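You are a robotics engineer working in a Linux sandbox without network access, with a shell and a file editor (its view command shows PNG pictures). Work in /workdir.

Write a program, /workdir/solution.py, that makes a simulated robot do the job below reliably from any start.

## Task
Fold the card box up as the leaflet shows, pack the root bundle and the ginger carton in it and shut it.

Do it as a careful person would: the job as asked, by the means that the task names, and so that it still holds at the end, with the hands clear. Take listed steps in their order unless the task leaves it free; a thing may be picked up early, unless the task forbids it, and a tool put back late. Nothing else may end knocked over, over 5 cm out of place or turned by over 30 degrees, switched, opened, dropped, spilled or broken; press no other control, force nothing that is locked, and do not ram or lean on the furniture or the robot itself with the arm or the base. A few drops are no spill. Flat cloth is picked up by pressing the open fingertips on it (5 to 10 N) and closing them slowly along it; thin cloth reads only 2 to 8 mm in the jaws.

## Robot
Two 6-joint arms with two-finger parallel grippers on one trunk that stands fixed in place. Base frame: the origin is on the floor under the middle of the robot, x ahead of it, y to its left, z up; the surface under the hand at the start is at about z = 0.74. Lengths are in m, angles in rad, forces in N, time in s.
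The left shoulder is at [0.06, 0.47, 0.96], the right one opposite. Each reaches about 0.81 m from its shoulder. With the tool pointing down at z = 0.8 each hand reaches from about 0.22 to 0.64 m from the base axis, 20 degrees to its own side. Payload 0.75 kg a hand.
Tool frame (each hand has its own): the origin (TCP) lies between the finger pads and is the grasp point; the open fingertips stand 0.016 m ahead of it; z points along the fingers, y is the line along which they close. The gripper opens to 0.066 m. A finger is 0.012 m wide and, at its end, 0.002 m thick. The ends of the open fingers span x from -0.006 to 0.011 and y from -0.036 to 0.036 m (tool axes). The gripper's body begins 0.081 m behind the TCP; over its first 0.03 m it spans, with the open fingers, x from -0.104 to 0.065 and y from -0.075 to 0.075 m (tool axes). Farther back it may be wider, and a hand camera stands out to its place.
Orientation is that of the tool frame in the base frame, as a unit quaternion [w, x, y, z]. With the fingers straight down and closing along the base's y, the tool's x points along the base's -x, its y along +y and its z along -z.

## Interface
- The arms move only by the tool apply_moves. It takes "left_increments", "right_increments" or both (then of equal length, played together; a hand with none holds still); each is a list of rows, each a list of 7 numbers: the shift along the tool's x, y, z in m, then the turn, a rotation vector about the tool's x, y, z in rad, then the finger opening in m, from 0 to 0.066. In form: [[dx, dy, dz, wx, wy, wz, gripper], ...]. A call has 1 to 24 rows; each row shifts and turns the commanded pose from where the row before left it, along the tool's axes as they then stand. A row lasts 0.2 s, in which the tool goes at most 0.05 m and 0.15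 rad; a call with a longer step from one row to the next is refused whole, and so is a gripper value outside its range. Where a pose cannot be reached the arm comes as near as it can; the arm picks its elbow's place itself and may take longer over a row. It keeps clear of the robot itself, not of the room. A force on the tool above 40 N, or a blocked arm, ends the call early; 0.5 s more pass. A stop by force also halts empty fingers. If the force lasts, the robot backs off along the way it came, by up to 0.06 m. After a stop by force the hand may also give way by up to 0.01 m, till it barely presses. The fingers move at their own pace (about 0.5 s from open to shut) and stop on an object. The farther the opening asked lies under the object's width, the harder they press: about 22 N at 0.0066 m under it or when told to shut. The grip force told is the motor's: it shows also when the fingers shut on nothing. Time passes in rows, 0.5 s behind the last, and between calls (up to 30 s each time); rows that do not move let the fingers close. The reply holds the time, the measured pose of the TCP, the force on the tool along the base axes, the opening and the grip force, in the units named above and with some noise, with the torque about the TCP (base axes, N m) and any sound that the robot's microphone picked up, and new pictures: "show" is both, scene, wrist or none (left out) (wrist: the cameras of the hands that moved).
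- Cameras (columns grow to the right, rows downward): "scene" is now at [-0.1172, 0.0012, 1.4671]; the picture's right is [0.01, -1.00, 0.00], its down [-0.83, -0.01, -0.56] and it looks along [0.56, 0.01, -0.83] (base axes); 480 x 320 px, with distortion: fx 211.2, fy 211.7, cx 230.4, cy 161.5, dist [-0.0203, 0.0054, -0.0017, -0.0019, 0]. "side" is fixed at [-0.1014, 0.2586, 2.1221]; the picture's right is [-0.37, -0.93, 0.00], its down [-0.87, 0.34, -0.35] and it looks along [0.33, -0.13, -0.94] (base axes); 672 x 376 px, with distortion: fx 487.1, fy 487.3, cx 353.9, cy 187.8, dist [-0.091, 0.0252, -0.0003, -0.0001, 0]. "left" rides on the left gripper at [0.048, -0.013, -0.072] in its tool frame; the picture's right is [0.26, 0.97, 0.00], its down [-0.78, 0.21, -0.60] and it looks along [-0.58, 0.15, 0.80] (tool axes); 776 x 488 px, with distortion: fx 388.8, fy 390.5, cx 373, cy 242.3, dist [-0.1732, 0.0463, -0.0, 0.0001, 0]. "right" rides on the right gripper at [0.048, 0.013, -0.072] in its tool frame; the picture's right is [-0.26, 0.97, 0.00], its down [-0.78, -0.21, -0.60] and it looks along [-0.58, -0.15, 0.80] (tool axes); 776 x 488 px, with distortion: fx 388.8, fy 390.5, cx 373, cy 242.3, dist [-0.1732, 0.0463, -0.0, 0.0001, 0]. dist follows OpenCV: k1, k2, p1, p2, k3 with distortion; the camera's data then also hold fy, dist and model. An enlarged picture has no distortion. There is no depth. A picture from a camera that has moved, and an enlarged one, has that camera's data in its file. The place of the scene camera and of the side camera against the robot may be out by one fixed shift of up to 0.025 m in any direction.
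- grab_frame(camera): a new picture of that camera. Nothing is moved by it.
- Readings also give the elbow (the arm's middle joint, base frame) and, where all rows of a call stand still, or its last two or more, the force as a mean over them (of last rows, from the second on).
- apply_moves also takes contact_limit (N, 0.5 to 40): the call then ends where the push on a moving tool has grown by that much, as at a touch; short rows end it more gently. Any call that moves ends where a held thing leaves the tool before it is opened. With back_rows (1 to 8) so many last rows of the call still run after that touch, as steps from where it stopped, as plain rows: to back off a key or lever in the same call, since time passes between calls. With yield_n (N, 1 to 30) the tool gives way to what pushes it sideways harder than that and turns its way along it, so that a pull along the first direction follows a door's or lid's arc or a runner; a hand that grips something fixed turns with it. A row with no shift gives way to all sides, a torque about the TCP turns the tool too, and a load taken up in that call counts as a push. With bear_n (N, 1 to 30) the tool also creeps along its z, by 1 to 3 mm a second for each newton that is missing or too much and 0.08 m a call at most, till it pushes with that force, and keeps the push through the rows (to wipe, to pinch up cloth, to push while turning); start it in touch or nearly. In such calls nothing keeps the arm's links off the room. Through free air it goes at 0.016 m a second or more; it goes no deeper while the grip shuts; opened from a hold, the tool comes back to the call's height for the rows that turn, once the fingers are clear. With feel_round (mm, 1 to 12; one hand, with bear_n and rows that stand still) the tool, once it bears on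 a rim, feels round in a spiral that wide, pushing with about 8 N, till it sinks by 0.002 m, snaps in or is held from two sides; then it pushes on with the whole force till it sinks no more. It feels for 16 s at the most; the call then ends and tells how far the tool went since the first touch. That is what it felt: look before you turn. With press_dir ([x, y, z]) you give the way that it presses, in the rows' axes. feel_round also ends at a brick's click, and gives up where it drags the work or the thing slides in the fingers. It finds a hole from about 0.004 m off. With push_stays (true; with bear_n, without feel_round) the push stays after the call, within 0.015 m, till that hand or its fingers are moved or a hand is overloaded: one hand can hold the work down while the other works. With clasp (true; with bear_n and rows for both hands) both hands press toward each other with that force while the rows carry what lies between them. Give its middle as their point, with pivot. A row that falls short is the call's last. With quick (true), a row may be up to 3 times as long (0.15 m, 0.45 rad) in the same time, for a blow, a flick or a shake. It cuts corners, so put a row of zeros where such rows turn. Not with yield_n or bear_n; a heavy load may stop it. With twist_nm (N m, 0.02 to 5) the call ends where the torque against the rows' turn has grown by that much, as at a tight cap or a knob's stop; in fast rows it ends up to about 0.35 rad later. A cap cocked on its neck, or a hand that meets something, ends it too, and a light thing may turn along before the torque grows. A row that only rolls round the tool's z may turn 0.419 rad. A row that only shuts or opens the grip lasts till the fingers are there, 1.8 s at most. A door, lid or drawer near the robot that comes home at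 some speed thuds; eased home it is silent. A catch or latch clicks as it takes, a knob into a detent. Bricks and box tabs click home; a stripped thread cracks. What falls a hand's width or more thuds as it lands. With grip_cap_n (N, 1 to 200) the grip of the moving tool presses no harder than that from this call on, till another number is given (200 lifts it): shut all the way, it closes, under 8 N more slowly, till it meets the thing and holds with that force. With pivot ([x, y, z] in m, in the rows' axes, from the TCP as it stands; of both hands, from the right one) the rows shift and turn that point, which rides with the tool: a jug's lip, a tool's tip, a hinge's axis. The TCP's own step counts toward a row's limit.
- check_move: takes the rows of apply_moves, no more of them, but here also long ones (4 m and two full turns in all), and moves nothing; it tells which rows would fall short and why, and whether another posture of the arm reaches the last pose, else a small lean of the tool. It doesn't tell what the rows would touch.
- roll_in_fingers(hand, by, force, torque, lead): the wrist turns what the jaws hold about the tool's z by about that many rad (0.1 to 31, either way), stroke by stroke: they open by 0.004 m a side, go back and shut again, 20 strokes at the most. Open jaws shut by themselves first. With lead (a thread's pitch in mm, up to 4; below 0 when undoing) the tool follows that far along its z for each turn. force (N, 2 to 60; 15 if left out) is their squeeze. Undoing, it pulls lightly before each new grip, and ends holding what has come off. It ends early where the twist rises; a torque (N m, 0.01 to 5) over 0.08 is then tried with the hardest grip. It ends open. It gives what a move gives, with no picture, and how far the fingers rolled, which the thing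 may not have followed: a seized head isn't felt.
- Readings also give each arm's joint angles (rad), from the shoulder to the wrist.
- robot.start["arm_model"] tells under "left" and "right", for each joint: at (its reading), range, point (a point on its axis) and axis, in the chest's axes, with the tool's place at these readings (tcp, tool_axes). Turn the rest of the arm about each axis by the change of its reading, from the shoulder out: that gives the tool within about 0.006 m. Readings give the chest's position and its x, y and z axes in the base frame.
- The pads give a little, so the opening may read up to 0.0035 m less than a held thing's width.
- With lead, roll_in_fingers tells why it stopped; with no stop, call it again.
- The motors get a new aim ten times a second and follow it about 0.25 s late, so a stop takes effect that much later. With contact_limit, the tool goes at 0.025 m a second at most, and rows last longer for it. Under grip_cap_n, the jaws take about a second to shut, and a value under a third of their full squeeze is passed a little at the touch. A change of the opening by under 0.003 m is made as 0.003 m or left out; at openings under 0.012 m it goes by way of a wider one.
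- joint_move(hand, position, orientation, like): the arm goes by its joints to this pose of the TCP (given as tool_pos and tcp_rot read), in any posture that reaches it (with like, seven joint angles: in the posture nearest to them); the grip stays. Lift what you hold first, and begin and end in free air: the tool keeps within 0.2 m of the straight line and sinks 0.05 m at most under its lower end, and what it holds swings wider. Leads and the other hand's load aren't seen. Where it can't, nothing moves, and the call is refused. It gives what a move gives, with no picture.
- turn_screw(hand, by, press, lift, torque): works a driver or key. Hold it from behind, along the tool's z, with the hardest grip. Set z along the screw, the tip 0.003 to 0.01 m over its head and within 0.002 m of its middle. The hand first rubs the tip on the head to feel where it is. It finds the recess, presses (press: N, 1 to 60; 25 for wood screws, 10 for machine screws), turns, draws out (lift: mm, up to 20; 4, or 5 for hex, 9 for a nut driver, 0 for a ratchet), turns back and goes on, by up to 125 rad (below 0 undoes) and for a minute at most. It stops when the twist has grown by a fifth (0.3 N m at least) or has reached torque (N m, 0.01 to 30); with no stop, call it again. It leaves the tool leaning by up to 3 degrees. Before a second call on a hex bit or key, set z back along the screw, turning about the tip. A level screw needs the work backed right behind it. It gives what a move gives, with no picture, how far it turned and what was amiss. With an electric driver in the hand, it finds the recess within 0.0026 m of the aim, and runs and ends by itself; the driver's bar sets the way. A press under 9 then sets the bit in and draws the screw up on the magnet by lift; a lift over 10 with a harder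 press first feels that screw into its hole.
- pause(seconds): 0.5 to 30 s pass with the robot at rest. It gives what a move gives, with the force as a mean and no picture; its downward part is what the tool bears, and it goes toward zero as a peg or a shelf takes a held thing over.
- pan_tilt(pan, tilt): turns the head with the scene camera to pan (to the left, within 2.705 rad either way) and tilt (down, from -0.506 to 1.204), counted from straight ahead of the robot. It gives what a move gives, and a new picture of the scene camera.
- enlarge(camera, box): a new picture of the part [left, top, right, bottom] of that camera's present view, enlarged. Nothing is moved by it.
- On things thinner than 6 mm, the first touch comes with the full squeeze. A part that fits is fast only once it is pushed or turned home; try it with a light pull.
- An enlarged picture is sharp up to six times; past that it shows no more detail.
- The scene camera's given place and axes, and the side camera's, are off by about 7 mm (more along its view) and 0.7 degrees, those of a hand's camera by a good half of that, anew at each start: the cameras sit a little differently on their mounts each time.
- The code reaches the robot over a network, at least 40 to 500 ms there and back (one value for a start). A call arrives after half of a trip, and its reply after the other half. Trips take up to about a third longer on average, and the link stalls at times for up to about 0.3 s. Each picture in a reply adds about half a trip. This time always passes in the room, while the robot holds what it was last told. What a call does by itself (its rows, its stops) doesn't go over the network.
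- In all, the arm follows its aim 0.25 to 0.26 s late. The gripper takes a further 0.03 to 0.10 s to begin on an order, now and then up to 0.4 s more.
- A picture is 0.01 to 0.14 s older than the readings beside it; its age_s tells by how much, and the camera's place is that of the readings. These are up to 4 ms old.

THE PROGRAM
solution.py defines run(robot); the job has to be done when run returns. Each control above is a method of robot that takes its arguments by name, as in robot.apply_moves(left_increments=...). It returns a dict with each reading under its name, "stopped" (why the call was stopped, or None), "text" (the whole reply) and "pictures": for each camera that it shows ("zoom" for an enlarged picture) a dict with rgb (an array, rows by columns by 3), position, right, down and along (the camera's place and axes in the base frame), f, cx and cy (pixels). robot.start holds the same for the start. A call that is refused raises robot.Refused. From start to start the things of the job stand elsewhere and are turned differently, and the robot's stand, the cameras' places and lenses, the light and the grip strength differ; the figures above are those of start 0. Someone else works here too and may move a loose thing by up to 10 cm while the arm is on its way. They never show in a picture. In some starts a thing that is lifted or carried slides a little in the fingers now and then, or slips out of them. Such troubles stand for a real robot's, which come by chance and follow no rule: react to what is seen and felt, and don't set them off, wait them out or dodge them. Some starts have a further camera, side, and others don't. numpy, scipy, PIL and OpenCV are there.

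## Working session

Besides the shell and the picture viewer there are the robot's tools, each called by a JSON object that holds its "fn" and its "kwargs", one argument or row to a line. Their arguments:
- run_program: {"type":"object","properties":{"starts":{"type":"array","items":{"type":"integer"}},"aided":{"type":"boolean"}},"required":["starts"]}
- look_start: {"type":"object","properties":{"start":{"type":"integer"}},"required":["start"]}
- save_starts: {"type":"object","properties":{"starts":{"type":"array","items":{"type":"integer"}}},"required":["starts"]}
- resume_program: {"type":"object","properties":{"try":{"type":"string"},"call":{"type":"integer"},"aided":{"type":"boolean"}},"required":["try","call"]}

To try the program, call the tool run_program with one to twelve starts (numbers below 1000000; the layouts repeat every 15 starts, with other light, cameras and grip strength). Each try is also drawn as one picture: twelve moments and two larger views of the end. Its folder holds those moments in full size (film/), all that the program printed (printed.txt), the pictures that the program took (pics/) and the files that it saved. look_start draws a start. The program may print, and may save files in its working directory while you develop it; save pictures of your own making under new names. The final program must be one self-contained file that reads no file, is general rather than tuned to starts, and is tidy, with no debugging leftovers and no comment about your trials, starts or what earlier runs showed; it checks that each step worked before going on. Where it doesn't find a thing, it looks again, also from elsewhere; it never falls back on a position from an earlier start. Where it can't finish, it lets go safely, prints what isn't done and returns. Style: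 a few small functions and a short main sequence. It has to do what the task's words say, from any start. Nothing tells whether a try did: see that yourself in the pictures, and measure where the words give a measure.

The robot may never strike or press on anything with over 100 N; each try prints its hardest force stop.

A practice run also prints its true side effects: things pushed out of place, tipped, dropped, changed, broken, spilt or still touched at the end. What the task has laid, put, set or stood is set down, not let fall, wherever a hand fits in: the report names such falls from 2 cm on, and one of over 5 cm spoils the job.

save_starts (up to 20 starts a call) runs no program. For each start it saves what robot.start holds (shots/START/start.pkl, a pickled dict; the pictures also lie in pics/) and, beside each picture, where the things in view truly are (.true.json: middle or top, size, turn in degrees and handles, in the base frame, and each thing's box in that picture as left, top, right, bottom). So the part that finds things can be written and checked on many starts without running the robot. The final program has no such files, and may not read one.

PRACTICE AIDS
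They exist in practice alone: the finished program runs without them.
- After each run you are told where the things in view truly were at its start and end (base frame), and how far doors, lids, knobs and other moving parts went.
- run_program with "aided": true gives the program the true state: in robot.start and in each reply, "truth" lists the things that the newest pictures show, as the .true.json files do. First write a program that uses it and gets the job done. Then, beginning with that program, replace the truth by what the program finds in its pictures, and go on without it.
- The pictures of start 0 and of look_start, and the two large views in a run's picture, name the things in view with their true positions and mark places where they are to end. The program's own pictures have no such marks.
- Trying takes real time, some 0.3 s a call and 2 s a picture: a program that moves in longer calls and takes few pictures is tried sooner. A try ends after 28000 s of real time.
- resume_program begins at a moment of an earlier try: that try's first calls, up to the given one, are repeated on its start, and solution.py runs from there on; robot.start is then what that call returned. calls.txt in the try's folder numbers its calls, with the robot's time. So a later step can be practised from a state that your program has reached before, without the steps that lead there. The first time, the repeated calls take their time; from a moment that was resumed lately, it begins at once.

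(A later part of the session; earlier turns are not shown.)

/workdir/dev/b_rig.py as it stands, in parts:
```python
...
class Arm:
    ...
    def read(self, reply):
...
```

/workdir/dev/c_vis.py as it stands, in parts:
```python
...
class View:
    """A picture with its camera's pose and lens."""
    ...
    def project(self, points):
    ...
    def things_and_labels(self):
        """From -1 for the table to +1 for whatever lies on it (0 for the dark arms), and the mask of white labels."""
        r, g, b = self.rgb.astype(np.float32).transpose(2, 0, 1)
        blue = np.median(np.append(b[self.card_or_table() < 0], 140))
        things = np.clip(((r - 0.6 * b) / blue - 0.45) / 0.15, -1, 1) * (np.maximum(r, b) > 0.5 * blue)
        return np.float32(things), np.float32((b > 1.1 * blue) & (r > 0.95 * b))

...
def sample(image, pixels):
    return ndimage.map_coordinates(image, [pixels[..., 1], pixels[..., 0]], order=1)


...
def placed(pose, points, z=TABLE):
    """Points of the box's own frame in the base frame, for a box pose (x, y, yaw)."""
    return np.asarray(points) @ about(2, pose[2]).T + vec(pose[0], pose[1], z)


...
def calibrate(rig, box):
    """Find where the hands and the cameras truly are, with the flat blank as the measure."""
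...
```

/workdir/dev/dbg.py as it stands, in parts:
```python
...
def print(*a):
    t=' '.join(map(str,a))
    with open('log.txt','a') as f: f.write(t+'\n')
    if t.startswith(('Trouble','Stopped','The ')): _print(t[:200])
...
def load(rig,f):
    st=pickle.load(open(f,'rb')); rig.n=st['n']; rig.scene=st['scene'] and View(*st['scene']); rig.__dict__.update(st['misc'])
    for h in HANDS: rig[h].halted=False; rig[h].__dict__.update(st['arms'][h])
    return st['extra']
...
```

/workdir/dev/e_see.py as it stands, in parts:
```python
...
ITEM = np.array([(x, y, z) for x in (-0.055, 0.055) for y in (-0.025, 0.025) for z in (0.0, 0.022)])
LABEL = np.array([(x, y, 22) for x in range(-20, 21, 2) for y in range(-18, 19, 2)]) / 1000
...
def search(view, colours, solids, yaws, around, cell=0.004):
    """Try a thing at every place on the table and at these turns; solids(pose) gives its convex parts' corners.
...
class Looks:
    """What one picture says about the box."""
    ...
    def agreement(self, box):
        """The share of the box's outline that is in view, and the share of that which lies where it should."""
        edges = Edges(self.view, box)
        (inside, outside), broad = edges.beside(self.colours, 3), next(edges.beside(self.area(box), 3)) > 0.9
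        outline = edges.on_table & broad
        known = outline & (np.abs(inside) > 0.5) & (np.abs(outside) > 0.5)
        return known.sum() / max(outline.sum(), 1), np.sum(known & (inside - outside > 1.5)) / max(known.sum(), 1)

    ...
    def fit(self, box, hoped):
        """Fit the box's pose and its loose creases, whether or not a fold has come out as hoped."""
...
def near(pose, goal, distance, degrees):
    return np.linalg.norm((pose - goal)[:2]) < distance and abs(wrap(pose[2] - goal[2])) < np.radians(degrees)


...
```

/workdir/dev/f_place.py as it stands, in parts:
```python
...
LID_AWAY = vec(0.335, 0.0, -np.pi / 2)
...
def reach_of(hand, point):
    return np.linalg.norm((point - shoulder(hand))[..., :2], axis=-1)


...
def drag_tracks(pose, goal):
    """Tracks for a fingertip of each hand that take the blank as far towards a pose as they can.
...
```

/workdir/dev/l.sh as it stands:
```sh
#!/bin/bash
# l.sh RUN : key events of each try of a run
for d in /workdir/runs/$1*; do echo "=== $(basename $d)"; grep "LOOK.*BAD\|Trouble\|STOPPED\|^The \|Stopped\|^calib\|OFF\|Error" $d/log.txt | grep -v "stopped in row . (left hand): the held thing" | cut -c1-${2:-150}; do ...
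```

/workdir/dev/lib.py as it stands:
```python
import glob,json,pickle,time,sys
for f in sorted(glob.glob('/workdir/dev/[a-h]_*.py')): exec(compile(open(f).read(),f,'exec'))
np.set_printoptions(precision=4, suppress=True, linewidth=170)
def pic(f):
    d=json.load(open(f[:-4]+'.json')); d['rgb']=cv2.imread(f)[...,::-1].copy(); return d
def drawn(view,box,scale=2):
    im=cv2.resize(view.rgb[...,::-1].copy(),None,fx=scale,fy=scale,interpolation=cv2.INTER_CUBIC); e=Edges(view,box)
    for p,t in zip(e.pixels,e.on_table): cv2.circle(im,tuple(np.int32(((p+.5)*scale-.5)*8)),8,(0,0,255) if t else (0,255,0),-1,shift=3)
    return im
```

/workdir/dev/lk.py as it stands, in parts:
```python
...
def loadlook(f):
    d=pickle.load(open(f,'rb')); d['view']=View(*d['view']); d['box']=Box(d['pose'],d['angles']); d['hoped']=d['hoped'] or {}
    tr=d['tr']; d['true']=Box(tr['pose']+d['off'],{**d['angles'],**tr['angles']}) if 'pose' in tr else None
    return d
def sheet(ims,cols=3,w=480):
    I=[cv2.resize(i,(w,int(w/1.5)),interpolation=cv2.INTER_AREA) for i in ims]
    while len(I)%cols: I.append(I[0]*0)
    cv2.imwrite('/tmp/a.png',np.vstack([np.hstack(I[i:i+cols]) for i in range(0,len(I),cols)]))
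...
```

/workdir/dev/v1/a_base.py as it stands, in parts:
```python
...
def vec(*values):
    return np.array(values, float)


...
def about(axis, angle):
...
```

{"fn": "run_program", "kwargs": {
  "starts": [0,1,2,4,5,10],
  "aided": true
}}

```text
start 0: the program ran to its end; ended at 1003 s after 431 calls; force stops 0; side effects: none; picture: runs/048_start0/film.png
truly, at the start (base frame, m): card box middle [0.341, -0.045, 0.741], turned -34.0 degrees; root bundle middle [0.417, 0.337, 0.751], turned -37.0 degrees; card box inside top [0.342, -0.043, 0.743], turned -34.0 degrees; ginger carton middle [0.377, -0.328, 0.75], turned -145.0 degrees; card box left back ear middle [0.314, 0.095, 0.741], turned to 0.0 degrees (shut 90.0, open 0.0); card box left lid wing middle [0.378, 0.171, 0.741], turned to 0.0 degrees (shut 90.0, open 0.0); card box back wall middle [0.397, 0.039, 0.741], turned to -0.0 degrees (shut 90.0, open 0.0); card box lid middle [0.451, 0.118, 0.741], turned to 0.0 degrees (shut 90.0, open 0.0); card box left side middle [0.258, 0.012, 0.741], turned to -0.0 degrees (shut 90.0, open 0.0); card box lid flap middle [0.502, 0.193, 0.741], turned to 0.0 degrees (shut 90.0, open 0.0); card box front wall middle [0.284, -0.128, 0.741], turned to -0.0 degrees (shut 90.0, open 0.0); card box right front ear middle [0.366, -0.186, 0.741], turned to -0.0 degrees (shut 90.0, open 0.0); card box wall top middle [0.269, -0.151, 0.741], turned to -0.0 degrees (shut 90.0, open 0.0); card box inner wall middle [0.253, -0.173, 0.741], turned to 0.0 degrees (shut 90.0, open 0.0); card box right lid wing middle [0.528, 0.069, 0.741], turned to 0.0 degrees (shut 90.0, open 0.0); card box right back ear middle [0.48, -0.018, 0.741], turned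 to 0.0 degrees (shut 90.0, open 0.0)
truly, at the end (base frame, m): card box middle [0.443, 0.002, 0.741], turned 91.0 degrees; root bundle middle [0.446, 0.034, 0.754], turned 5.0 degrees; card box inside top [0.442, 0.002, 0.743], turned 91.0 degrees; ginger carton middle [0.436, -0.033, 0.753], turned -178.0 degrees
truly, parts that move: card box left back ear turns from 90 (shut) to 0 (open) degrees: 0 at the start, -11.1 to 152.7 on the way, 90 at the end; card box left lid wing turns from 90 (shut) to 0 (open) degrees: 0 at the start, 0 to 97.5 on the way, 87.8 at the end; card box back wall turns from 90 (shut) to 0 (open) degrees: -0 at the start, -1.2 to 90.5 on the way, 90.5 at the end; card box lid turns from 90 (shut) to 0 (open) degrees: 0 at the start, -0.3 to 92.4 on the way, 92.3 at the end; card box left side turns from 90 (shut) to 0 (open) degrees: -0 at the start, -0 to 139.9 on the way, 89.5 at the end; card box lid flap turns from 90 (shut) to 0 (open) degrees: 0 at the start, 0 to 172 on the way, 97.7 at the end; card box front wall turns from 90 (shut) to 0 (open) degrees: -0 at the start, -0 to 90.9 on the way, 89.5 at the end; card box right front ear turns from 90 (shut) to 0 (open) degrees: -0 at the start, -16.7 to 151.9 on the way, 89.6 at the end
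The box is folded, packed and shut.

start 1: the program ran to its end; ended at 956 s after 388 calls; force stops 0; side effects: none; picture: runs/048_start1/film.png
truly, at the start (base frame, m): card box middle [0.344, -0.172, 0.741], turned -18.0 degrees; root bundle middle [0.353, 0.226, 0.751], turned -121.0 degrees; card box inside top [0.345, -0.171, 0.743], turned -18.0 degrees; ginger carton middle [0.346, -0.404, 0.75], turned 20.0 degrees; card box left lid wing middle [0.321, 0.045, 0.741], turned to 0.0 degrees (shut 90.0, open 0.0); card box lid middle [0.405, 0.014, 0.741], turned to 0.0 degrees (shut 90.0, open 0.0); card box lid flap middle [0.434, 0.1, 0.741], turned to 0.0 degrees (shut 90.0, open 0.0); card box left back ear middle [0.28, -0.046, 0.741], turned to 0.0 degrees (shut 90.0, open 0.0); card box back wall middle [0.376, -0.077, 0.741], turned to -0.0 degrees (shut 90.0, open 0.0); card box right front ear middle [0.408, -0.301, 0.741], turned to -0.0 degrees (shut 90.0, open 0.0); card box inner wall middle [0.296, -0.32, 0.741], turned to 0.0 degrees (shut 90.0, open 0.0); card box right lid wing middle [0.492, -0.011, 0.741], turned to 0.0 degrees (shut 90.0, open 0.0); card box wall top middle [0.304, -0.294, 0.741], turned to -0.0 degrees (shut 90.0, open 0.0); card box front wall middle [0.313, -0.268, 0.741], turned to -0.0 degrees (shut 90.0, open 0.0); card box right back ear middle [0.471, -0.108, 0.741], turned to 0.0 degrees (shut 90.0, open 0.0); card box left side middle [0.249, -0.141, 0.741], turned to -0.0 degrees (shut 90.0, open 0.0)
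truly, at the end (base frame, m): card box middle [0.362, 0.071, 0.742], turned 180.0 degrees; root bundle middle [0.344, 0.492, 0.751], turned -78.0 degrees; card box inside top [0.362, 0.069, 0.743], turned 180.0 degrees; ginger carton middle [0.346, -0.491, 0.75], turned 2.0 degrees; card box inner wall middle [0.362, 0.184, 0.801], turned to 2.0 degrees (shut 90.0, open 0.0); card box wall top middle [0.362, 0.186, 0.774], turned to 54.7 degrees (shut 90.0, open 0.0); card box lid flap middle [0.362, -0.216, 0.742], turned to 0.0 degrees (shut 90.0, open 0.0); card box front wall middle [0.362, 0.167, 0.756], turned to 36.9 degrees (shut 90.0, open 0.0); card box right front ear middle [0.313, 0.146, 0.768], turned to 85.8 degrees (shut 90.0, open 0.0)
truly, parts that move: card box left lid wing turns from 90 (shut) to 0 (open) degrees: 0 at the start, -0.1 to 0.1 on the way, 0.1 at the end; card box lid turns from 90 (shut) to 0 (open) degrees: 0 at the start, -0.1 to 0.6 on the way, 0 at the end; card box lid flap turns from 90 (shut) to 0 (open) degrees: 0 at the start, 0 to 0.1 on the way, 0 at the end; card box left back ear turns from 90 (shut) to 0 (open) degrees: 0 at the start, -18.6 to 147.6 on the way, 87.2 at the end; card box back wall turns from 90 (shut) to 0 (open) degrees: -0 at the start, -1 to 5.3 on the way, -0 at the end; card box right front ear turns from 90 (shut) to 0 (open) degrees: -0 at the start, -14.9 to 151.2 on the way, 85.8 at the end; card box inner wall turns from 90 (shut) to 0 (open) degrees: 0 at the start, -1.2 to 12.6 on the way, 2 at the end; card box right lid wing turns from 90 (shut) to 0 (open) degrees: 0 at the start, 0 to 0.2 on the way, 0.1 at the end
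The front stands at only 26 degrees.
Trouble: the inner wall does not go down
The front stands at only 43 degrees.
The front stands at only 35 degrees.
The front stands at only 34 degrees.
The front stands at only 35 degrees.
Stopped, because the front does not stay folded. Not done: roll the front wall over; fold the lid's wings and flap; fold the back wall up; pack the root bundle and the ginger carton; shut the lid.

start 2: the program ran to its end; ended at 131 s after 94 calls; force stops 0; side effects: none; picture: runs/048_start2/film.png
truly, at the start (base frame, m): card box middle [0.499, 0.013, 0.741], turned 9.0 degrees; root bundle middle [0.47, 0.422, 0.751], turned -89.0 degrees; card box inside top [0.499, 0.015, 0.743], turned 9.0 degrees; ginger carton middle [0.331, -0.305, 0.75], turned 144.0 degrees; card box left lid wing middle [0.377, 0.195, 0.741], turned to 0.0 degrees (shut 90.0, open 0.0); card box left back ear middle [0.383, 0.096, 0.741], turned to 0.0 degrees (shut 90.0, open 0.0); card box left front ear middle [0.416, -0.104, 0.741], turned to -0.0 degrees (shut 90.0, open 0.0); card box lid middle [0.467, 0.207, 0.741], turned to 0.0 degrees (shut 90.0, open 0.0); card box left side middle [0.4, -0.003, 0.741], turned to -0.0 degrees (shut 90.0, open 0.0); card box back wall middle [0.482, 0.112, 0.741], turned to -0.0 degrees (shut 90.0, open 0.0); card box lid flap middle [0.452, 0.296, 0.741], turned to 0.0 degrees (shut 90.0, open 0.0); card box front wall middle [0.515, -0.086, 0.741], turned to -0.0 degrees (shut 90.0, open 0.0); card box wall top middle [0.52, -0.113, 0.741], turned to -0.0 degrees (shut 90.0, open 0.0); card box inner wall middle [0.524, -0.14, 0.741], turned to 0.0 degrees (shut 90.0, open 0.0);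 card box right lid wing middle [0.556, 0.224, 0.741], turned to 0.0 degrees (shut 90.0, open 0.0); card box right back ear middle [0.582, 0.128, 0.741], turned to 0.0 degrees (shut 90.0, open 0.0)
truly, at the end (base frame, m): card box middle [0.499, 0.013, 0.741], turned 9.0 degrees; root bundle middle [0.47, 0.422, 0.751], turned -89.0 degrees; card box inside top [0.499, 0.015, 0.743], turned 9.0 degrees; ginger carton middle [0.331, -0.305, 0.75], turned 144.0 degrees; card box lid flap middle [0.452, 0.296, 0.741], turned to 0.0 degrees (shut 90.0, open 0.0); card box left lid wing middle [0.377, 0.195, 0.741], turned to 0.0 degrees (shut 90.0, open 0.0)
truly, parts that move: card box left lid wing turns from 90 (shut) to 0 (open) degrees: 0 at the start, 0 to 0 on the way, 0 at the end; card box left back ear turns from 90 (shut) to 0 (open) degrees: 0 at the start, 0 to 0 on the way, 0 at the end; card box left front ear turns from 90 (shut) to 0 (open) degrees: -0 at the start, -0 to -0 on the way, -0 at the end; card box lid turns from 90 (shut) to 0 (open) degrees: 0 at the start, 0 to 0 on the way, 0 at the end; card box left side turns from 90 (shut) to 0 (open) degrees: -0 at the start, -0 to -0 on the way, -0 at the end; card box back wall turns from 90 (shut) to 0 (open) degrees: -0 at the start, -0 to -0 on the way, -0 at the end; card box lid flap turns from 90 (shut) to 0 (open) degrees: 0 at the start, 0 to 0 on the way, 0 at the end; card box front wall turns from 90 (shut) to 0 (open) degrees: -0 at the start, -0 to -0 on the way, -0 at the end
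Trouble: the item is no longer where it was
Trouble: the item is no longer where it was
Trouble: the item is no longer where it was
Trouble: the item is no longer where it was
Trouble: the item is no longer where it was
Trouble: the item is no longer where it was
Trouble: the item is no longer where it was
Stopped, because the items could not be put aside. Not done: put the two items aside; lay the flat box ready; fold the sides up; fold the ears in; roll the front wall over; fold the lid's wings and fl

start 4: the program ran to its end; ended at 324 s after 179 calls; force stops 0; side effects: none; picture: runs/048_start4/film.png
truly, at the start (base frame, m): card box middle [0.39, -0.046, 0.741], turned 149.0 degrees; root bundle middle [0.448, 0.329, 0.751], turned -25.0 degrees; card box inside top [0.39, -0.047, 0.743], turned 149.0 degrees; ginger carton middle [0.389, -0.373, 0.75], turned 39.0 degrees; card box right front ear middle [0.358, 0.094, 0.741], turned to -0.0 degrees (shut 90.0, open 0.0); card box inner wall middle [0.471, 0.087, 0.741], turned to 0.0 degrees (shut 90.0, open 0.0); card box wall top middle [0.457, 0.064, 0.741], turned to -0.0 degrees (shut 90.0, open 0.0); card box front wall middle [0.443, 0.04, 0.741], turned to -0.0 degrees (shut 90.0, open 0.0); card box left lid wing middle [0.364, -0.263, 0.741], turned to 0.0 degrees (shut 90.0, open 0.0); card box left back ear middle [0.424, -0.184, 0.741], turned to 0.0 degrees (shut 90.0, open 0.0); card box right side middle [0.304, 0.006, 0.741], turned to -0.0 degrees (shut 90.0, open 0.0); card box lid middle [0.289, -0.214, 0.741], turned to 0.0 degrees (shut 90.0, open 0.0); card box back wall middle [0.338, -0.132, 0.741], turned to -0.0 degrees (shut 90.0, open 0.0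); card box left front ear middle [0.53, -0.011, 0.741], turned to -0.0 degrees (shut 90.0, open 0.0); card box left side middle [0.477, -0.098, 0.741], turned to -0.0 degrees (shut 90.0, open 0.0); card box lid flap middle [0.242, -0.291, 0.741], turned to 0.0 degrees (shut 90.0, open 0.0)
truly, at the end (base frame, m): card box middle [0.342, 0.004, 0.742], turned -96.0 degrees; root bundle middle [0.343, 0.484, 0.751], turned -1.0 degrees; card box inside top [0.344, 0.003, 0.743], turned -96.0 degrees; ginger carton middle [0.334, -0.495, 0.75], turned 19.0 degrees
truly, parts that move: card box right front ear turns from 90 (shut) to 0 (open) degrees: -0 at the start, -0 to 0.1 on the way, 0.1 at the end; card box inner wall turns from 90 (shut) to 0 (open) degrees: 0 at the start, 0 to 0.1 on the way, 0 at the end; card box wall top turns from 90 (shut) to 0 (open) degrees: -0 at the start, -0.1 to -0 on the way, 0 at the end; card box front wall turns from 90 (shut) to 0 (open) degrees: -0 at the start, -0 to -0 on the way, 0 at the end; card box left lid wing turns from 90 (shut) to 0 (open) degrees: 0 at the start, 0 to 0.4 on the way, 0.4 at the end; card box left back ear turns from 90 (shut) to 0 (open) degrees: 0 at the start, 0 to 0.1 on the way, 0.1 at the end; card box right side turns from 90 (shut) to 0 (open) degrees: -0 at the start, -0 to 0.1 on the way, -0 at the end; card box lid turns from 90 (shut) to 0 (open) degrees: 0 at the start, 0 to 0 on the way, -0 at the end
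Stopped, because the blank could not be brought to the work place. Not done: lay the flat box ready; fold the sides up; fold the ears in; roll the front wall over; fold the lid's wings and flap; fold

start 5: the program ran to its end; ended at 1055 s after 457 calls; force stops 0; side effects: none; picture: runs/048_start5/film.png
truly, at the start (base frame, m): card box middle [0.347, 0.075, 0.741], turned -6.0 degrees; root bundle middle [0.424, 0.53, 0.751], turned -148.0 degrees; card box inside top [0.348, 0.076, 0.743], turned -6.0 degrees; ginger carton middle [0.361, -0.216, 0.75], turned -127.0 degrees; card box lid flap middle [0.376, 0.36, 0.741], turned to 0.0 degrees (shut 90.0, open 0.0); card box wall top middle [0.335, -0.053, 0.741], turned to -0.0 degrees (shut 90.0, open 0.0); card box front wall middle [0.337, -0.026, 0.741], turned to -0.0 degrees (shut 90.0, open 0.0); card box inner wall middle [0.332, -0.08, 0.741], turned to 0.0 degrees (shut 90.0, open 0.0); card box left front ear middle [0.237, -0.017, 0.741], turned to -0.0 degrees (shut 90.0, open 0.0); card box lid middle [0.367, 0.27, 0.741], turned to 0.0 degrees (shut 90.0, open 0.0); card box right lid wing middle [0.457, 0.264, 0.741], turned to 0.0 degrees (shut 90.0, open 0.0); card box left lid wing middle [0.277, 0.282, 0.741], turned to 0.0 degrees (shut 90.0, open 0.0); card box left side middle [0.247, 0.085, 0.741], turned to -0.0 degrees (shut 90.0, open 0.0); card box right front ear middle [0.437, -0.037, 0.741], turned to -0.0 degrees (shut 90.0, open 0.0); card box back wall middle [0.357, 0.175, 0.741], turned to -0.0 degrees (shut 90.0, open 0.0); card box right side middle [0.448, 0.065, 0.741], turned to -0.0 degrees (shut 90.0, open 0.0)
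truly, at the end (base frame, m): card box middle [0.44, 0.005, 0.741], turned 91.0 degrees; root bundle middle [0.44, 0.034, 0.754], turned -2.0 degrees; card box inside top [0.438, 0.005, 0.743], turned 91.0 degrees; ginger carton middle [0.434, -0.034, 0.753], turned -177.0 degrees
truly, parts that move: card box lid flap turns from 90 (shut) to 0 (open) degrees: 0 at the start, 0 to 171.5 on the way, 103.3 at the end; card box wall top turns from 90 (shut) to 0 (open) degrees: -0 at the start, -0.1 to 97.3 on the way, 81.6 at the end; card box front wall turns from 90 (shut) to 0 (open) degrees: -0 at the start, -0.5 to 90.9 on the way, 89.5 at the end; card box inner wall turns from 90 (shut) to 0 (open) degrees: 0 at the start, 0 to 106.7 on the way, 97.5 at the end; card box left front ear turns from 90 (shut) to 0 (open) degrees: -0 at the start, -14.9 to 151.7 on the way, 89.6 at the end; card box lid turns from 90 (shut) to 0 (open) degrees: 0 at the start, -0.9 to 92.7 on the way, 92.7 at the end; card box right lid wing turns from 90 (shut) to 0 (open) degrees: 0 at the start, 0 to 94.9 on the way, 87.8 at the end; card box left lid wing turns from 90 (shut) to 0 (open) degrees: 0 at the start, 0 to 106.7 on the way, 87.8 at the end
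Trouble: the box is no longer where it was
The back stands at only 43 degrees.
The box is folded, packed and shut.

start 10: the program ran to its end; ended at 1173 s after 463 calls; force stops 0; side effects: none; picture: runs/048_start10/film.png
truly, at the start (base frame, m): card box middle [0.457, -0.029, 0.741], turned -163.0 degrees; root bundle middle [0.342, 0.324, 0.751], turned 21.0 degrees; card box inside top [0.457, -0.031, 0.743], turned -163.0 degrees; ginger carton middle [0.592, -0.373, 0.75], turned 58.0 degrees; card box right front ear middle [0.33, 0.038, 0.741], turned to -0.0 degrees (shut 90.0, open 0.0); card box inner wall middle [0.411, 0.119, 0.741], turned to 0.0 degrees (shut 90.0, open 0.0); card box wall top middle [0.419, 0.093, 0.741], turned to -0.0 degrees (shut 90.0, open 0.0); card box front wall middle [0.427, 0.067, 0.741], turned to -0.0 degrees (shut 90.0, open 0.0); card box right side middle [0.361, -0.059, 0.741], turned to -0.0 degrees (shut 90.0, open 0.0); card box left front ear middle [0.522, 0.098, 0.741], turned to -0.0 degrees (shut 90.0, open 0.0); card box right lid wing middle [0.43, -0.247, 0.741], turned to 0.0 degrees (shut 90.0, open 0.0); card box left side middle [0.553, 0.001, 0.741], turned to -0.0 degrees (shut 90.0, open 0.0); card box right back ear middle [0.391, -0.155, 0.741], turned to 0.0 degrees (shut 90.0, open 0.0); card box lid middle [0.516, -0.217, 0.741], turned to 0.0 degrees (shut 90.0, open 0.0); card box back wall middle [0.487, -0.126, 0.741], turned to -0.0 degrees (shut 90.0, open 0.0); card box lid flap middle [0.543, -0.303, 0.741], turned to 0.0 degrees (shut 90.0, open 0.0)
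truly, at the end (base frame, m): card box middle [0.443, -0.001, 0.741], turned 91.0 degrees; root bundle middle [0.432, 0.029, 0.754], turned 7.0 degrees; card box inside top [0.441, -0.002, 0.743], turned 91.0 degrees; ginger carton middle [0.437, -0.034, 0.753], turned 2.0 degrees
truly, parts that move: card box right front ear turns from 90 (shut) to 0 (open) degrees: -0 at the start, -26 to 147.9 on the way, 89.6 at the end; card box inner wall turns from 90 (shut) to 0 (open) degrees: 0 at the start, 0 to 107.7 on the way, 99.1 at the end; card box wall top turns from 90 (shut) to 0 (open) degrees: -0 at the start, -0 to 97.1 on the way, 80 at the end; card box front wall turns from 90 (shut) to 0 (open) degrees: -0 at the start, -0 to 90.6 on the way, 89.5 at the end; card box right side turns from 90 (shut) to 0 (open) degrees: -0 at the start, -0.1 to 145.4 on the way, 89.5 at the end; card box left front ear turns from 90 (shut) to 0 (open) degrees: -0 at the start, -20.3 to 150.3 on the way, 89.6 at the end; card box right lid wing turns from 90 (shut) to 0 (open) degrees: 0 at the start, -0.1 to 107.1 on the way, 87.8 at the end; card box left side turns from 90 (shut) to 0 (open) degrees: -0 at the start, -0 to 143.3 on the way, 89.5 at the end
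The box is folded, packed and shut.
```

```bash
cd /workdir; dev/l.sh 048; ls -la --time-style=full-iso runs/048*/calibrate.pkl runs/048*/log.txt | cut -c40-
```

```text
=== 048_start0
calibration 8 [1.5 1.  0.7 1.  1.5 0.9 0.5 1.3 0.7 1.  0.5 1.  0.9 0.7 1.1 0.8] #41  
OFF [-3.5736 -2.267   0.    ] -0.6642188156092255
The box is folded, packed and shut.
=== 048_start1
calibration 7 [0.9 0.3 1.1 0.7 0.5 0.9 0.6 0.6 0.8 1.  0.9 0.5 0.8 0.7 0.8] #41  
OFF [-4.4384 -0.6043  0.    ] -0.17692976107213934
LOOK #256 survey BAD [0.357 0.014 3.142] None front=43(None)
LOOK #258 survey BAD [0.357 0.014 3.142] [ 0.7 -0.5 -0.3] front=43(26)
The front stands at only 26 degrees.
Trouble: the inner wall does not go down
The front stands at only 43 degrees.
The front stands at only 35 degrees.
The front stands at only 34 degrees.
The front stands at only 35 degrees.
Stopped, because the front does not stay folded. Not done: roll the front wall over; fold the lid's wings and flap; fold the back wall up; pack the ro
=== 048_start10
calibration 7 [0.7 1.6 0.8 0.8 0.5 0.6 0.9 1.3 1.2 1.3 0.7 0.8 0.2 0.8 0.6] #39  
OFF [0.0136 1.1839 0.    ] 0.6155242396304684
The box is folded, packed and shut.
=== 048_start2
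calibration 7 [0.6 1.2 0.7 0.5 0.8 0.9 0.6 1.  0.9 1.2 0.7 0.5 0.6 0.7 0.9] #41  
OFF [-1.5941  2.6955  0.    ] 0.8060316273537814
Trouble: the item is no longer where it was
Trouble: the item is no longer where it was
Trouble: the item is no longer where it was
Trouble: the item is no longer where it was
Trouble: the item is no longer where it was
Trouble: the item is no longer where it was
Trouble: the item is no longer where it was
Stopped, because the items could not be put aside. Not done: put the two items aside; lay the flat box ready; fold the sides up; fold the ears in; rol
=== 048_start4
calibration 7 [0.7 0.8 1.2 0.5 0.8 0.5 0.8 0.6 0.7 0.5 0.6 1.3 1.4 1.5 1.6] #39  
OFF [2.2367 5.9039 0.    ] 0.6658387115353377
LOOK #103 survey BAD [ 0.508  0.041 -2.758] None 
Stopped, because the blank could not be brought to the work place. Not done: lay the flat box ready; fold the sides up; fold the ears in; roll the fro
=== 048_start5
calibration 8 [0.7 0.9 0.6 0.4 0.8 0.7 0.6 0.6 1.1 0.7 1.  0.6 0.9 0.9 0.7 0.7] #41  
OFF [-1.3121 -3.262   0.    ] -0.017074810687263766
Trouble: the box is no longer where it was
The back stands at only 43 degrees.
The box is folded, packed and shut.
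-25 17:49:21.333840315 +0000 runs/048_start0/calibrate.pkl
-25 18:08:52.263985044 +0000 runs/048_start0/log.txt
-25 17:48:55.211818140 +0000 runs/048_start1/calibrate.pkl
-25 18:08:08.582253509 +0000 runs/048_start1/log.txt
-25 17:48:44.443364144 +0000 runs/048_start10/calibrate.pkl
-25 18:12:18.047588855 +0000 runs/048_start10/log.txt
-25 17:48:44.643137432 +0000 runs/048_start2/calibrate.pkl
-25 17:49:55.438896976 +0000 runs/048_start2/log.txt
-25 17:49:20.013147327 +0000 runs/048_start4/calibrate.pkl
-25 17:54:09.338602805 +0000 runs/048_start4/log.txt
-25 17:48:45.167627003 +0000 runs/048_start5/calibrate.pkl
-25 18:10:23.959551871 +0000 runs/048_start5/log.txt
```

```bash
cd /workdir; sed -n '/CHECKPOINT ears_in/,$p' runs/048_start1/log.txt | head -60 | cut -c1-150; echo; sed -n '/CHECKPOINT ears_in/,/CHECKPOINT front_wall/p' runs/048_start0/log.txt | cut -c1-150; grep item runs/048_start2/log.txt | head -4; grep -B3 -A3 "Trouble" runs/048_start5/log.txt; python3 - <<'E'
import pickle,glob,numpy as np
np.set_printoptions(precision=3,suppress=True)
for r in ('048_start4','048_start0','048_start10','048_start1','048_start5','047_start8'):
  print(r)
  for f in sorted(glob.glob(f'runs/{r}/look*.pk')):
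    d=pickle.load(open(f,'rb'))
    if d['angles']['side+']!=0 or d['hoped']: break
    if d['who']=='survey': print('  ',f[-6:-3],'exp',d['pose'][:2],round(np.degrees(d['pose'][2])),'got',(d['tr']['pose']+d['off'])[:2],round(np.degrees(d['tr']['pose'][2])))
E
```

```text
CHECKPOINT ears_in call 215
  t None
pinched #220 r err [ 0.1 -1.5 -1. ] F [-7.  5.  7.] w 1.9 rs=89
carried #222 r err [ 2.3  1.  -0.5] F [ 8. 18.  4.] w 1.9 
carried #224 r err [ 3.1  0.6 -2.3] F [ -7. -19.  -4.] w 1.9 bw=5
carried #228 r err [ 2.7  0.4 -0.2] F [ 8. 18.  4.] w 1.9 iw=2 wt=2 fw=5 bw=-1
front #235 l err [-1.3 -0.3  1.4] F [ 1. -4. -9.] w 32.3 iw=7 wt=8 bw=0 rs=85 fw=45
front #236 l err [-1.2 -1.3  0.8] F [ 9. -9.  5.] w 31.9 iw=6 wt=7 fw=90 lfe=90 rfe=90
front #237 l err [-2.2  1.4  2.9] F [ 8. -7.  8.] w 25.5 iw=13 wt=40 lfe=92 rfe=93
front #238 l err [-0.8  2.  -0.6] F [ 7. -4.  9.] w 16.0 wt=80 fw=82 lfe=89 rfe=89 rs=87 ls=87
roll #241 l err [ 2.3 -5.1 -6.9] F [-1.  2.  5.] w 48.6 wt=50 iw=1 fw=38 rfe=87 lfe=87 rs=85 ls=86
roll #242 l err [ 2.7 -3.4 -6.1] F [  8. -10.   4.] w 41.4 fw=40
roll #243 l err [ 0.8  0.7 -1. ] F [ 0. -0.  5.] w 27.4 
squeezed #244 l err [0.5 7.7 6.8] F [ 2.  1. 14.] w 11.8 wt=49 fw=60
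opened #245 l err [ 0.2 11.6 10.5] F [-4.  3.  1.] w 16.0 wt=38 fw=54 iw=-1
squeezed #246 l err [ 0.2 16.  14.8] F [1. 2. 4.] w 6.5 wt=35 fw=67 rbe=88 lbe=88
seat #248 l err [-0.4 -6.3 -4. ] F [  9. -15.  22.] w 14.1 wt=43 fw=53
seat #249 l err [-0.7 -8.1 -8.6] F [  4. -12.  21.] w 18.6 wt=46 fw=45
seat #250 l err [-1.  -8.3 -9.3] F [  5. -11.  29.] w 19.4 wt=47 fw=44
LOOK #256 survey BAD [0.357 0.014 3.142] None front=43(None)
LOOK #258 survey BAD [0.357 0.014 3.142] [ 0.7 -0.5 -0.3] front=43(26)
The front stands at only 26 degrees.
pinched #262 r err [ 1.2  0.4 -1.8] F [4. 7. 6.] w 1.9 rs=89 fw=43
carried #263 r err [-0.   1.3 -1.3] F [ 8. 19.  4.] w 1.9 
front #273 l err [ 0.8 -2.2  1.6] F [ 2. -1. -9.] w 0.0 rs=85
front #274 l err [ 1.4 -2.9  1.7] F [ 8. -8.  5.] w 0.0 iw=2 wt=60 fw=68
front #275 l err [ 1.6 -1.7  0.2] F [ 7. -6.  5.] w 0.0 iw=5 wt=81
front #276 l err [ 1.6  0.3 -0.3] F [ 8. -6.  8.] w 0.0 iw=9 wt=98 fw=62 rfe=88 lfe=88 rs=90 ls=90
roll #279 l err [ 1.3 -3.3 10.1] F [ 8. -9. 30.] w 50.2 iw=6 rfe=92 fw=28 lfe=91 wt=117
Trouble: the inner wall does not go down
The front stands at only 43 degrees.
pinched #289 r err [ 1.   2.  -3.6] F [ 6. 13.  4.] w 1.9 rfe=87 fw=43 iw=4 wt=66 lfe=87 ls=85
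front #298 l err [ 1.4 -2.2  1.3] F [ 0. -1. -9.] w 0.0 rs=85
front #299 l err [ 2.7 -1.9  0.2] F [ 9. -7.  4.] w 0.0 
front #300 l err [ 3.6 -1.4 -2.1] F [ 9. -8.  4.] w 0.0 
front #301 l err [ 3.2 -1.8 -3.5] F [ 5. -5.  5.] w 0.0 iw=4 fw=32 wt=80
roll #304 l err [ 3.4 -4.  -6.4] F [-2.  1.  5.] w 48.6 fw=30 wt=55 iw=2
roll #305 l err [ 3.3 -3.5 -4.9] F [ 7. -9.  6.] w 41.8 fw=21 iw=3 wt=70
roll #306 l err [ 1.   0.3 -2.1] F [ 1. -2.  5.] w 27.4 fw=33 wt=60
squeezed #307 l err [ 0.8  0.7 -2.6] F [-2.  3.  5.] w 0.0 fw=36
seat #309 l err [ 2.9 -3.  -4.8] F [ 2. -6. 25.] w 0.0 
seat #310 l err [ 2.9 -3.  -4.8] F [ 11. -14.  27.] w 0.0 
seat #311 l err [ 2.7 -2.8 -5. ] F [ 3. -6. 39.] w 0.0 
The front stands at only 35 degrees.
pinched #321 r err [ 1.4  0.7 -4.6] F [ -5. -12.   7.] w 1.9 rs=90 rfe=85
carried #322 r err [ 1.3  1.1 -4.5] F [ -8. -21.  -5.] w 1.9 
front #333 l err [-1.5  1.4  2.6] F [ 0. -1. -9.] w 0.0 rs=85 fw=37
front #334 l err [0.5 1.4 0.6] F [ 9. -7.  4.] w 0.0 
front #335 l err [ 1.9  0.7 -2.7] F [ 9. -7.  5.] w 0.0 
front #336 l err [ 2.4 -2.  -5.7] F [ 9. -8.  5.] w 0.0 fw=36
roll #339 l err [ 4.1 -3.9 -9.1] F [ 5. -3.  4.] w 47.5 fw=31 wt=55 iw=2
roll #340 l err [ 2.9 -2.9 -5.3] F [ 5. -7.  4.] w 41.8 fw=33
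roll #341 l err [ 0.1 -0.1 -2.2] F [-1.  1.  5.] w 27.7 fw=36
squeezed #342 l err [ 1.6 -1.9 -4.4] F [ 3. -4.  5.] w 0.0 
seat #344 l err [ 3.1 -2.7 -3. ] F [-4.  6. 27.] w 0.0 
seat #345 l err [ 3.  -2.7 -2.8] F [ 11. -12.  12.] w 0.0 
seat #346 l err [ 2.8 -2.5 -2.9] F [ 3. -2. 22.] w 0.0 
The front stands at only 34 degrees.
pinched #356 r err [ 1.   1.5 -3.1] F [3. 7. 5.] w 1.9 rs=89
carried #357 r err [ 1.4  0.  -2.6] F [ -8. -21.  -5.] w 1.9 

CHECKPOINT ears_in call 208
  t None
pinched #213 r err [ 0.  -0.6  0.9] F [-3.  3.  8.] w 2.0 rs=89
carried #215 r err [0.1 2.1 0.8] F [ 9. 22.  4.] w 2.0 rs=90
carried #217 r err [ 0.1  1.  -1.9] F [-10. -21.  -5.] w 2.0 bw=5
carried #222 r err [-0.3  1.4  1.7] F [10. 22.  4.] w 2.0 iw=2 wt=2 fw=5 bw=-1
front #228 l err [-1.  -0.4  0.6] F [  0.  -4. -11.] w 32.3 iw=7 wt=8 rs=85 bw=0 fw=44
front #229 l err [0.3 0.3 1.1] F [ 9. -9.  5.] w 32.2 iw=6 wt=7 fw=90 rfe=90 lfe=91
front #230 l err [-1.2  2.   3.7] F [ 5. -6.  9.] w 25.8 iw=13 wt=39 lfe=94 rfe=97
front #231 l err [-0.2  2.1  1.4] F [ 6. -6.  8.] w 17.6 iw=11 wt=78 fw=83 rfe=89 lfe=89 rs=86 ls=86
roll #234 l err [ 1.8 -1.5 -3.3] F [-1.  2.  9.] w 48.9 iw=42 wt=82 fw=84 ls=90 rs=90
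roll #235 l err [ 1.8 -0.5 -2.2] F [ 1. -0.  8.] w 41.2 iw=40 wt=94 fw=88 lfe=90 rfe=90
   STOPPED 236 stopped in row 3 (left hand): the held thing left the tool; the commanded pose is now the measured one
roll #236 l err [0. 0. 0.] F [-6.  5.  0.] w 28.4 iw=55 wt=96
squeezed #237 l err [ 0.1 -0.2 -0. ] F [-5.  5.  0.] w 19.6 iw=75 fw=89 wt=88 ls=89 rs=89
opened #238 l err [-0.  -0.2 -0. ] F [-1.  2.  0.] w 24.9 iw=68
squeezed #239 l err [-0.2  0.1 -0.1] F [-5.  4.  1.] w 8.4 iw=106 fw=90 wt=74
   TEXT 241 heard: click, click
seat #241 l err [ 0.5 -1.2 -3. ] F [ 2. -3. 10.] w 9.1 iw=99 wt=81
CHECKPOINT front_wall call 248
item [0.468  0.432  1.7279] seen [] #45  
Trouble: the item is no longer where it was
item [0.468  0.432  1.7279] seen [] #52  
Trouble: the item is no longer where it was
labels {'left': np.float32(0.7243955), 'right': np.float32(0.74046654)} #412  
CHECKPOINT pack call 412
  t 957.4
Trouble: the box is no longer where it was
The back stands at only 43 degrees.
pinched #424 l err [ 2.7  1.1 -4. ] F [-5. -3.  6.] w 2.0 rs=89 bw=45
carried #425 l err [ 2.2  2.  -1.9] F [16. 16.  3.] w 1.8 
048_start4
   076 exp [ 0.379 -0.031] 177 got [ 0.413 -0.042] 160
   085 exp [ 0.396 -0.033] 186 got [ 0.446 -0.022] 175
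   094 exp [ 0.421 -0.017] 197 got [ 0.47 -0.01] -173
   103 exp [ 0.416 -0.006] 221 got [0.508 0.041] -158
   105 exp [0.508 0.044] 203 got [0.508 0.041] -158
   114 exp [0.438 0.026] 230 got [0.501 0.049] -147
   123 exp [0.464 0.04 ] 227 got [0.49  0.048] -141
   132 exp [0.455 0.039] 231 got [0.471 0.037] -137
   141 exp [0.416 0.023] 243 got [0.438 0.028] -129
   150 exp [0.373 0.011] 256 got [0.398 0.025] -117
   159 exp [0.338 0.001] 269 got [0.362 0.022] -105
   168 exp [0.336 0.001] 269 got [0.351 0.015] -100
   177 exp [0.336 0.001] 270 got [0.344 0.01 ] -96
048_start0
   081 exp [ 0.335 -0.003] -87 got [ 0.34  -0.022] -74
   090 exp [ 0.335 -0.001] -89 got [ 0.334 -0.003] -86
   105 exp [ 0.335 -0.004] -87 got [ 0.335 -0.   ] -86
048_start10
   076 exp [ 0.408 -0.017] -133 got [0.452 0.   ] -144
   085 exp [0.405 0.001] -122 got [0.425 0.013] -127
   094 exp [0.34  0.001] -92 got [0.365 0.025] -106
   103 exp [0.337 0.001] -91 got [0.351 0.013] -100
   112 exp [0.336 0.001] -91 got [0.344 0.008] -95
   121 exp [0.336 0.   ] -90 got [0.339 0.002] -92
   136 exp [0.34  0.003] -92 got [0.339 0.003] -92
048_start1
   078 exp [ 0.338 -0.103] -47 got [ 0.352 -0.116] -43
   088 exp [ 0.336 -0.006] -87 got [ 0.338 -0.031] -69
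   097 exp [ 0.335 -0.002] -89 got [ 0.337 -0.006] -87
   112 exp [ 0.337 -0.006] -87 got [ 0.338 -0.005] -87
048_start5
   065 exp [0.343 0.056] -25 got [0.358 0.054] -17
   075 exp [0.343 0.02 ] -63 got [0.359 0.012] -54
   084 exp [0.336 0.001] -88 got [ 0.355 -0.02 ] -79
   093 exp [ 0.336 -0.001] -89 got [ 0.35  -0.015] -81
   102 exp [ 0.336 -0.001] -90 got [ 0.343 -0.008] -84
   111 exp [ 0.335 -0.   ] -90 got [ 0.339 -0.004] -88
   126 exp [ 0.339 -0.004] -88 got [ 0.34 -0.  ] -88
047_start8
   076 exp [0.359 0.002] -117 got [0.395 0.034] -126
   085 exp [0.338 0.002] -92 got [0.372 0.03 ] -109
   095 exp [0.337 0.002] -91 got [0.359 0.021] -103
   105 exp [0.336 0.001] -91 got [0.35  0.013] -99
   114 exp [0.336 0.001] -90 got [0.345 0.009] -95
   124 exp [0.336 0.   ] -90 got [0.341 0.005] -94
   139 exp [0.342 0.006] -94 got [0.342 0.007] -93
```

```bash
cd /workdir; cat > /tmp/v.py <<'E'
__name__='x'
exec(open('/workdir/dev/lk.py').read())
for r in sys.argv[1:]:
  print(r); prev=None
  for f in sorted(glob.glob(f'runs/{r}/look*.pk')):
    d=loadlook(f)
    if d['angles']['side+']!=0 or d['hoped']: break
    if isinstance(d['off'],int) or d['true'] is None: continue
    if d['who']=='confirm': prev=d['true'].pose; continue
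    if d['who']=='survey' and prev is not None and not near(prev,LID_AWAY,0.012,4):
        tr,ch=drag_tracks(prev,LID_AWAY); s=''
        for h,t in tr.items():
            spot=about(2,-prev[2])@(t[0]-vec(*prev[:2],0)); got=placed(d['true'].pose,spot,0)-t[0]
            s+=' %s spot(%4.0f,%4.0f) r=%.2f plan(%4.0f,%4.0f) got(%4.0f,%4.0f) |'%(h[0],*spot[:2]*1000,reach_of(h,t[0]),*(t[-1]-t[0])[:2]*1000,*got[:2]*1000)
        print(f[-6:-3],s); prev=None
E
python3 /tmp/v.py 048_start4 048_start10 048_start5 048_start1 048_start0
```

```text
048_start4
076  l spot(  50,-155) r=0.51 plan( -99,   7) got( -10,   2) | r spot( -95, 210) r=0.37 plan( 105,  28) got(  65,  -3) |
085  l spot(  50,-155) r=0.50 plan( -95,  -5) got(  -9,  16) | r spot( -40, 285) r=0.33 plan( 117,  15) got( 108,  14) |
094  l spot(  50,-155) r=0.48 plan( -89, -23) got(  -8,   1) | r spot(  40, 285) r=0.36 plan(  91,   3) got(  84,   5) |
103  l spot(  50,-155) r=0.48 plan(-136, -67) got(   2,  28) | r spot(  40, 285) r=0.44 plan( 115,  61) got( 113,  60) |
114  l spot(  50,-155) r=0.46 plan(-127, -89) got( -29, -14) | r spot(  95, 210) r=0.52 plan(  41,   9) got(  37,  10) |
123  l spot(  50,-155) r=0.45 plan( -63, -46) got( -21, -15) | r spot(  95, 210) r=0.56 plan(  13,   3) got(  13,   4) |
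132  l spot(  50,-155) r=0.44 plan( -55, -44) got( -25, -21) | r spot( 100, 100) r=0.56 plan(  -7, -12) got(  -9, -12) |
141  l spot( -50,-155) r=0.45 plan(-110, -51) got( -53, -20) | r spot( 100, 100) r=0.55 plan( -10,  -9) got( -13,  -8) |
150  l spot(-105, -45) r=0.53 plan(-188, -36) got( -64,   1) | r spot( 100, 100) r=0.53 plan( -20,  15) got( -11,   3) |
159  l spot(-105, -45) r=0.48 plan(-121, -36) got( -60,  -4) | r spot( 100, 100) r=0.53 plan(  -8,  11) got(  -9,   9) |
168  l spot(-105, -45) r=0.44 plan( -59, -32) got( -21,  -9) | r spot( 100, 100) r=0.52 plan(   2,   1) got(  -1,  -0) |
177  l spot(-105, -45) r=0.43 plan( -37, -22) got( -15,  -7) | r spot( 100, 100) r=0.52 plan(   3,   1) got(   1,   1) |
048_start10
076  l spot( -50,-155) r=0.52 plan(-144, -12) got( -58,  20) | r spot(  95, 210) r=0.43 plan(  74,  33) got(  71,  31) |
085  l spot( -50,-155) r=0.46 plan(-112, -35) got( -70,  -9) | r spot(  95, 210) r=0.50 plan(  36,  39) got(  37,  36) |
094  l spot(-105, -45) r=0.52 plan(-170, -21) got(-102,  14) | r spot( 100, 100) r=0.52 plan( -11,  29) got( -11,  28) |
103  l spot(-105, -45) r=0.44 plan( -64, -35) got( -26, -14) | r spot( 100, 100) r=0.53 plan(   1,  -1) got(  -1,  -4) |
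112  l spot(-105, -45) r=0.44 plan( -37, -20) got( -17,  -8) | r spot( 100, 100) r=0.52 plan(   3,   3) got(   3,   3) |
121  l spot(-105, -45) r=0.43 plan( -19, -12) got( -11,  -8) | r spot( 100, 100) r=0.53 plan(   0,   0) got(   1,  -1) |
048_start5
065  l spot( -40, 190) r=0.34 plan(  68, -24) got(  49, -18) | r spot(  50,-155) r=0.50 plan( -62, -19) got( -19, -21) |
075  l spot(-100, 100) r=0.37 plan( 106, -32) got(  90, -27) | r spot( 100,-105) r=0.54 plan(-141, -40) got( -90, -55) |
084  l spot(-100, 100) r=0.45 plan(  56, -55) got(  53, -54) | r spot( 105, -45) r=0.49 plan( -98,  -4) got( -53, -32) |
093  l spot(-100, 100) r=0.53 plan(   1,   3) got(  -1,   2) | r spot( 105, -45) r=0.43 plan( -43,  28) got(  -9,   6) |
102  l spot(-100, 100) r=0.53 plan(   2,   1) got(  -1,   2) | r spot( 105, -45) r=0.43 plan( -33,  22) got( -13,   9) |
111  l spot(-100, 100) r=0.52 plan(   3,  -2) got(   3,  -2) | r spot( 105, -45) r=0.43 plan( -20,  13) got( -12,   7) |
048_start1
078  l spot( -95, 210) r=0.49 plan( 125,  56) got( 111,  46) | r spot( 100,-105) r=0.38 plan( -82,  64) got( -49,  43) |
088  l spot(-100, 100) r=0.53 plan(  92,  76) got(  48,  73) | r spot( 105, -45) r=0.42 plan(-113, 123) got( -64,  75) |
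097  l spot(-100, 100) r=0.50 plan(  42,   1) got(  36,   1) | r spot( 105, -45) r=0.42 plan( -45,  42) got( -36,  32) |
048_start0
081  l spot(-100, 100) r=0.45 plan( 129,   6) got(  99,  10) | r spot( 105, -45) r=0.47 plan(-115,  43) got( -73,   8) |
090  l spot(-100, 100) r=0.51 plan(  27,  -2) got(  18,   2) | r spot( 105, -45) r=0.43 plan( -38,  32) got( -29,  24) |
105  l spot(-105, -45) r=0.43 plan(   1,   4) got(   1,   3) |
```

```bash
cd /workdir; ls runs/048_start2/pics | tail -12 | tr '\n' ' '; cat > /tmp/v.py <<'E'
__name__='x'
exec(open('/workdir/dev/lk.py').read())
ims=[]
f=sorted(glob.glob('runs/048_start2/pics/*left.png'))[-1]; v=View(pic(f)); st=pickle.load(open('runs/048_start2/calibrate.pkl','rb'))
c,l=v.things_and_labels(); ims+=[v.rgb[...,::-1],cv2.cvtColor(np.uint8(c*127+127),8),cv2.cvtColor(np.uint8(l*255),8)]
colours=c; sc,po=search(v,c,lambda pose:[placed(pose,ITEM)],np.radians(np.arange(0,180,3)),vec(.468,.432,0),0.002); print(sc.max(),po[sc.argmax()],sample(l,v.project(placed(po[sc.argmax()],LABEL))).mean())
for f in sorted(glob.glob('runs/048_start5/look*.pk'))[-9:-6]:
    d=loadlook(f); L=Looks(d['view']); F=L.fit(d['box'],d['hoped']); print(f,d['who'],d['box'].pose,F.pose,d['true'].pose,L.agreement(F)); ims.append(drawn(d['view'],F))
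sheet(ims)
E
python3 /tmp/v.py
```

```text
085_scene.json 085_scene.png 087_left.json 087_left.png 093_scene.json 093_scene.png 095_left.json 095_left.png 101_scene.json 101_scene.png 103_left.json 103_left.png 0.4917306 [0.702  0.42   1.6232] 0.83254904
runs/048_start5/look414.pk confirm [ 0.3589 -0.0045 -4.6956] [ 0.3586  0.0027 -4.6882] [0.3587 0.0027 1.6057] (np.float64(0.9288389513108615), np.float64(0.9959677419354839))
runs/048_start5/look420.pk survey [ 0.3589 -0.0045 -4.6956] [ 0.3587  0.0024 -4.6896] [0.3587 0.0027 1.6057] (np.float64(0.9850187265917603), np.float64(1.0))
runs/048_start5/look422.pk confirm [ 0.3587  0.0024 -4.6896] [ 0.3585  0.0029 -4.6882] [0.3587 0.0027 1.6057] (np.float64(0.9250936329588015), np.float64(0.9959514170040485))
```

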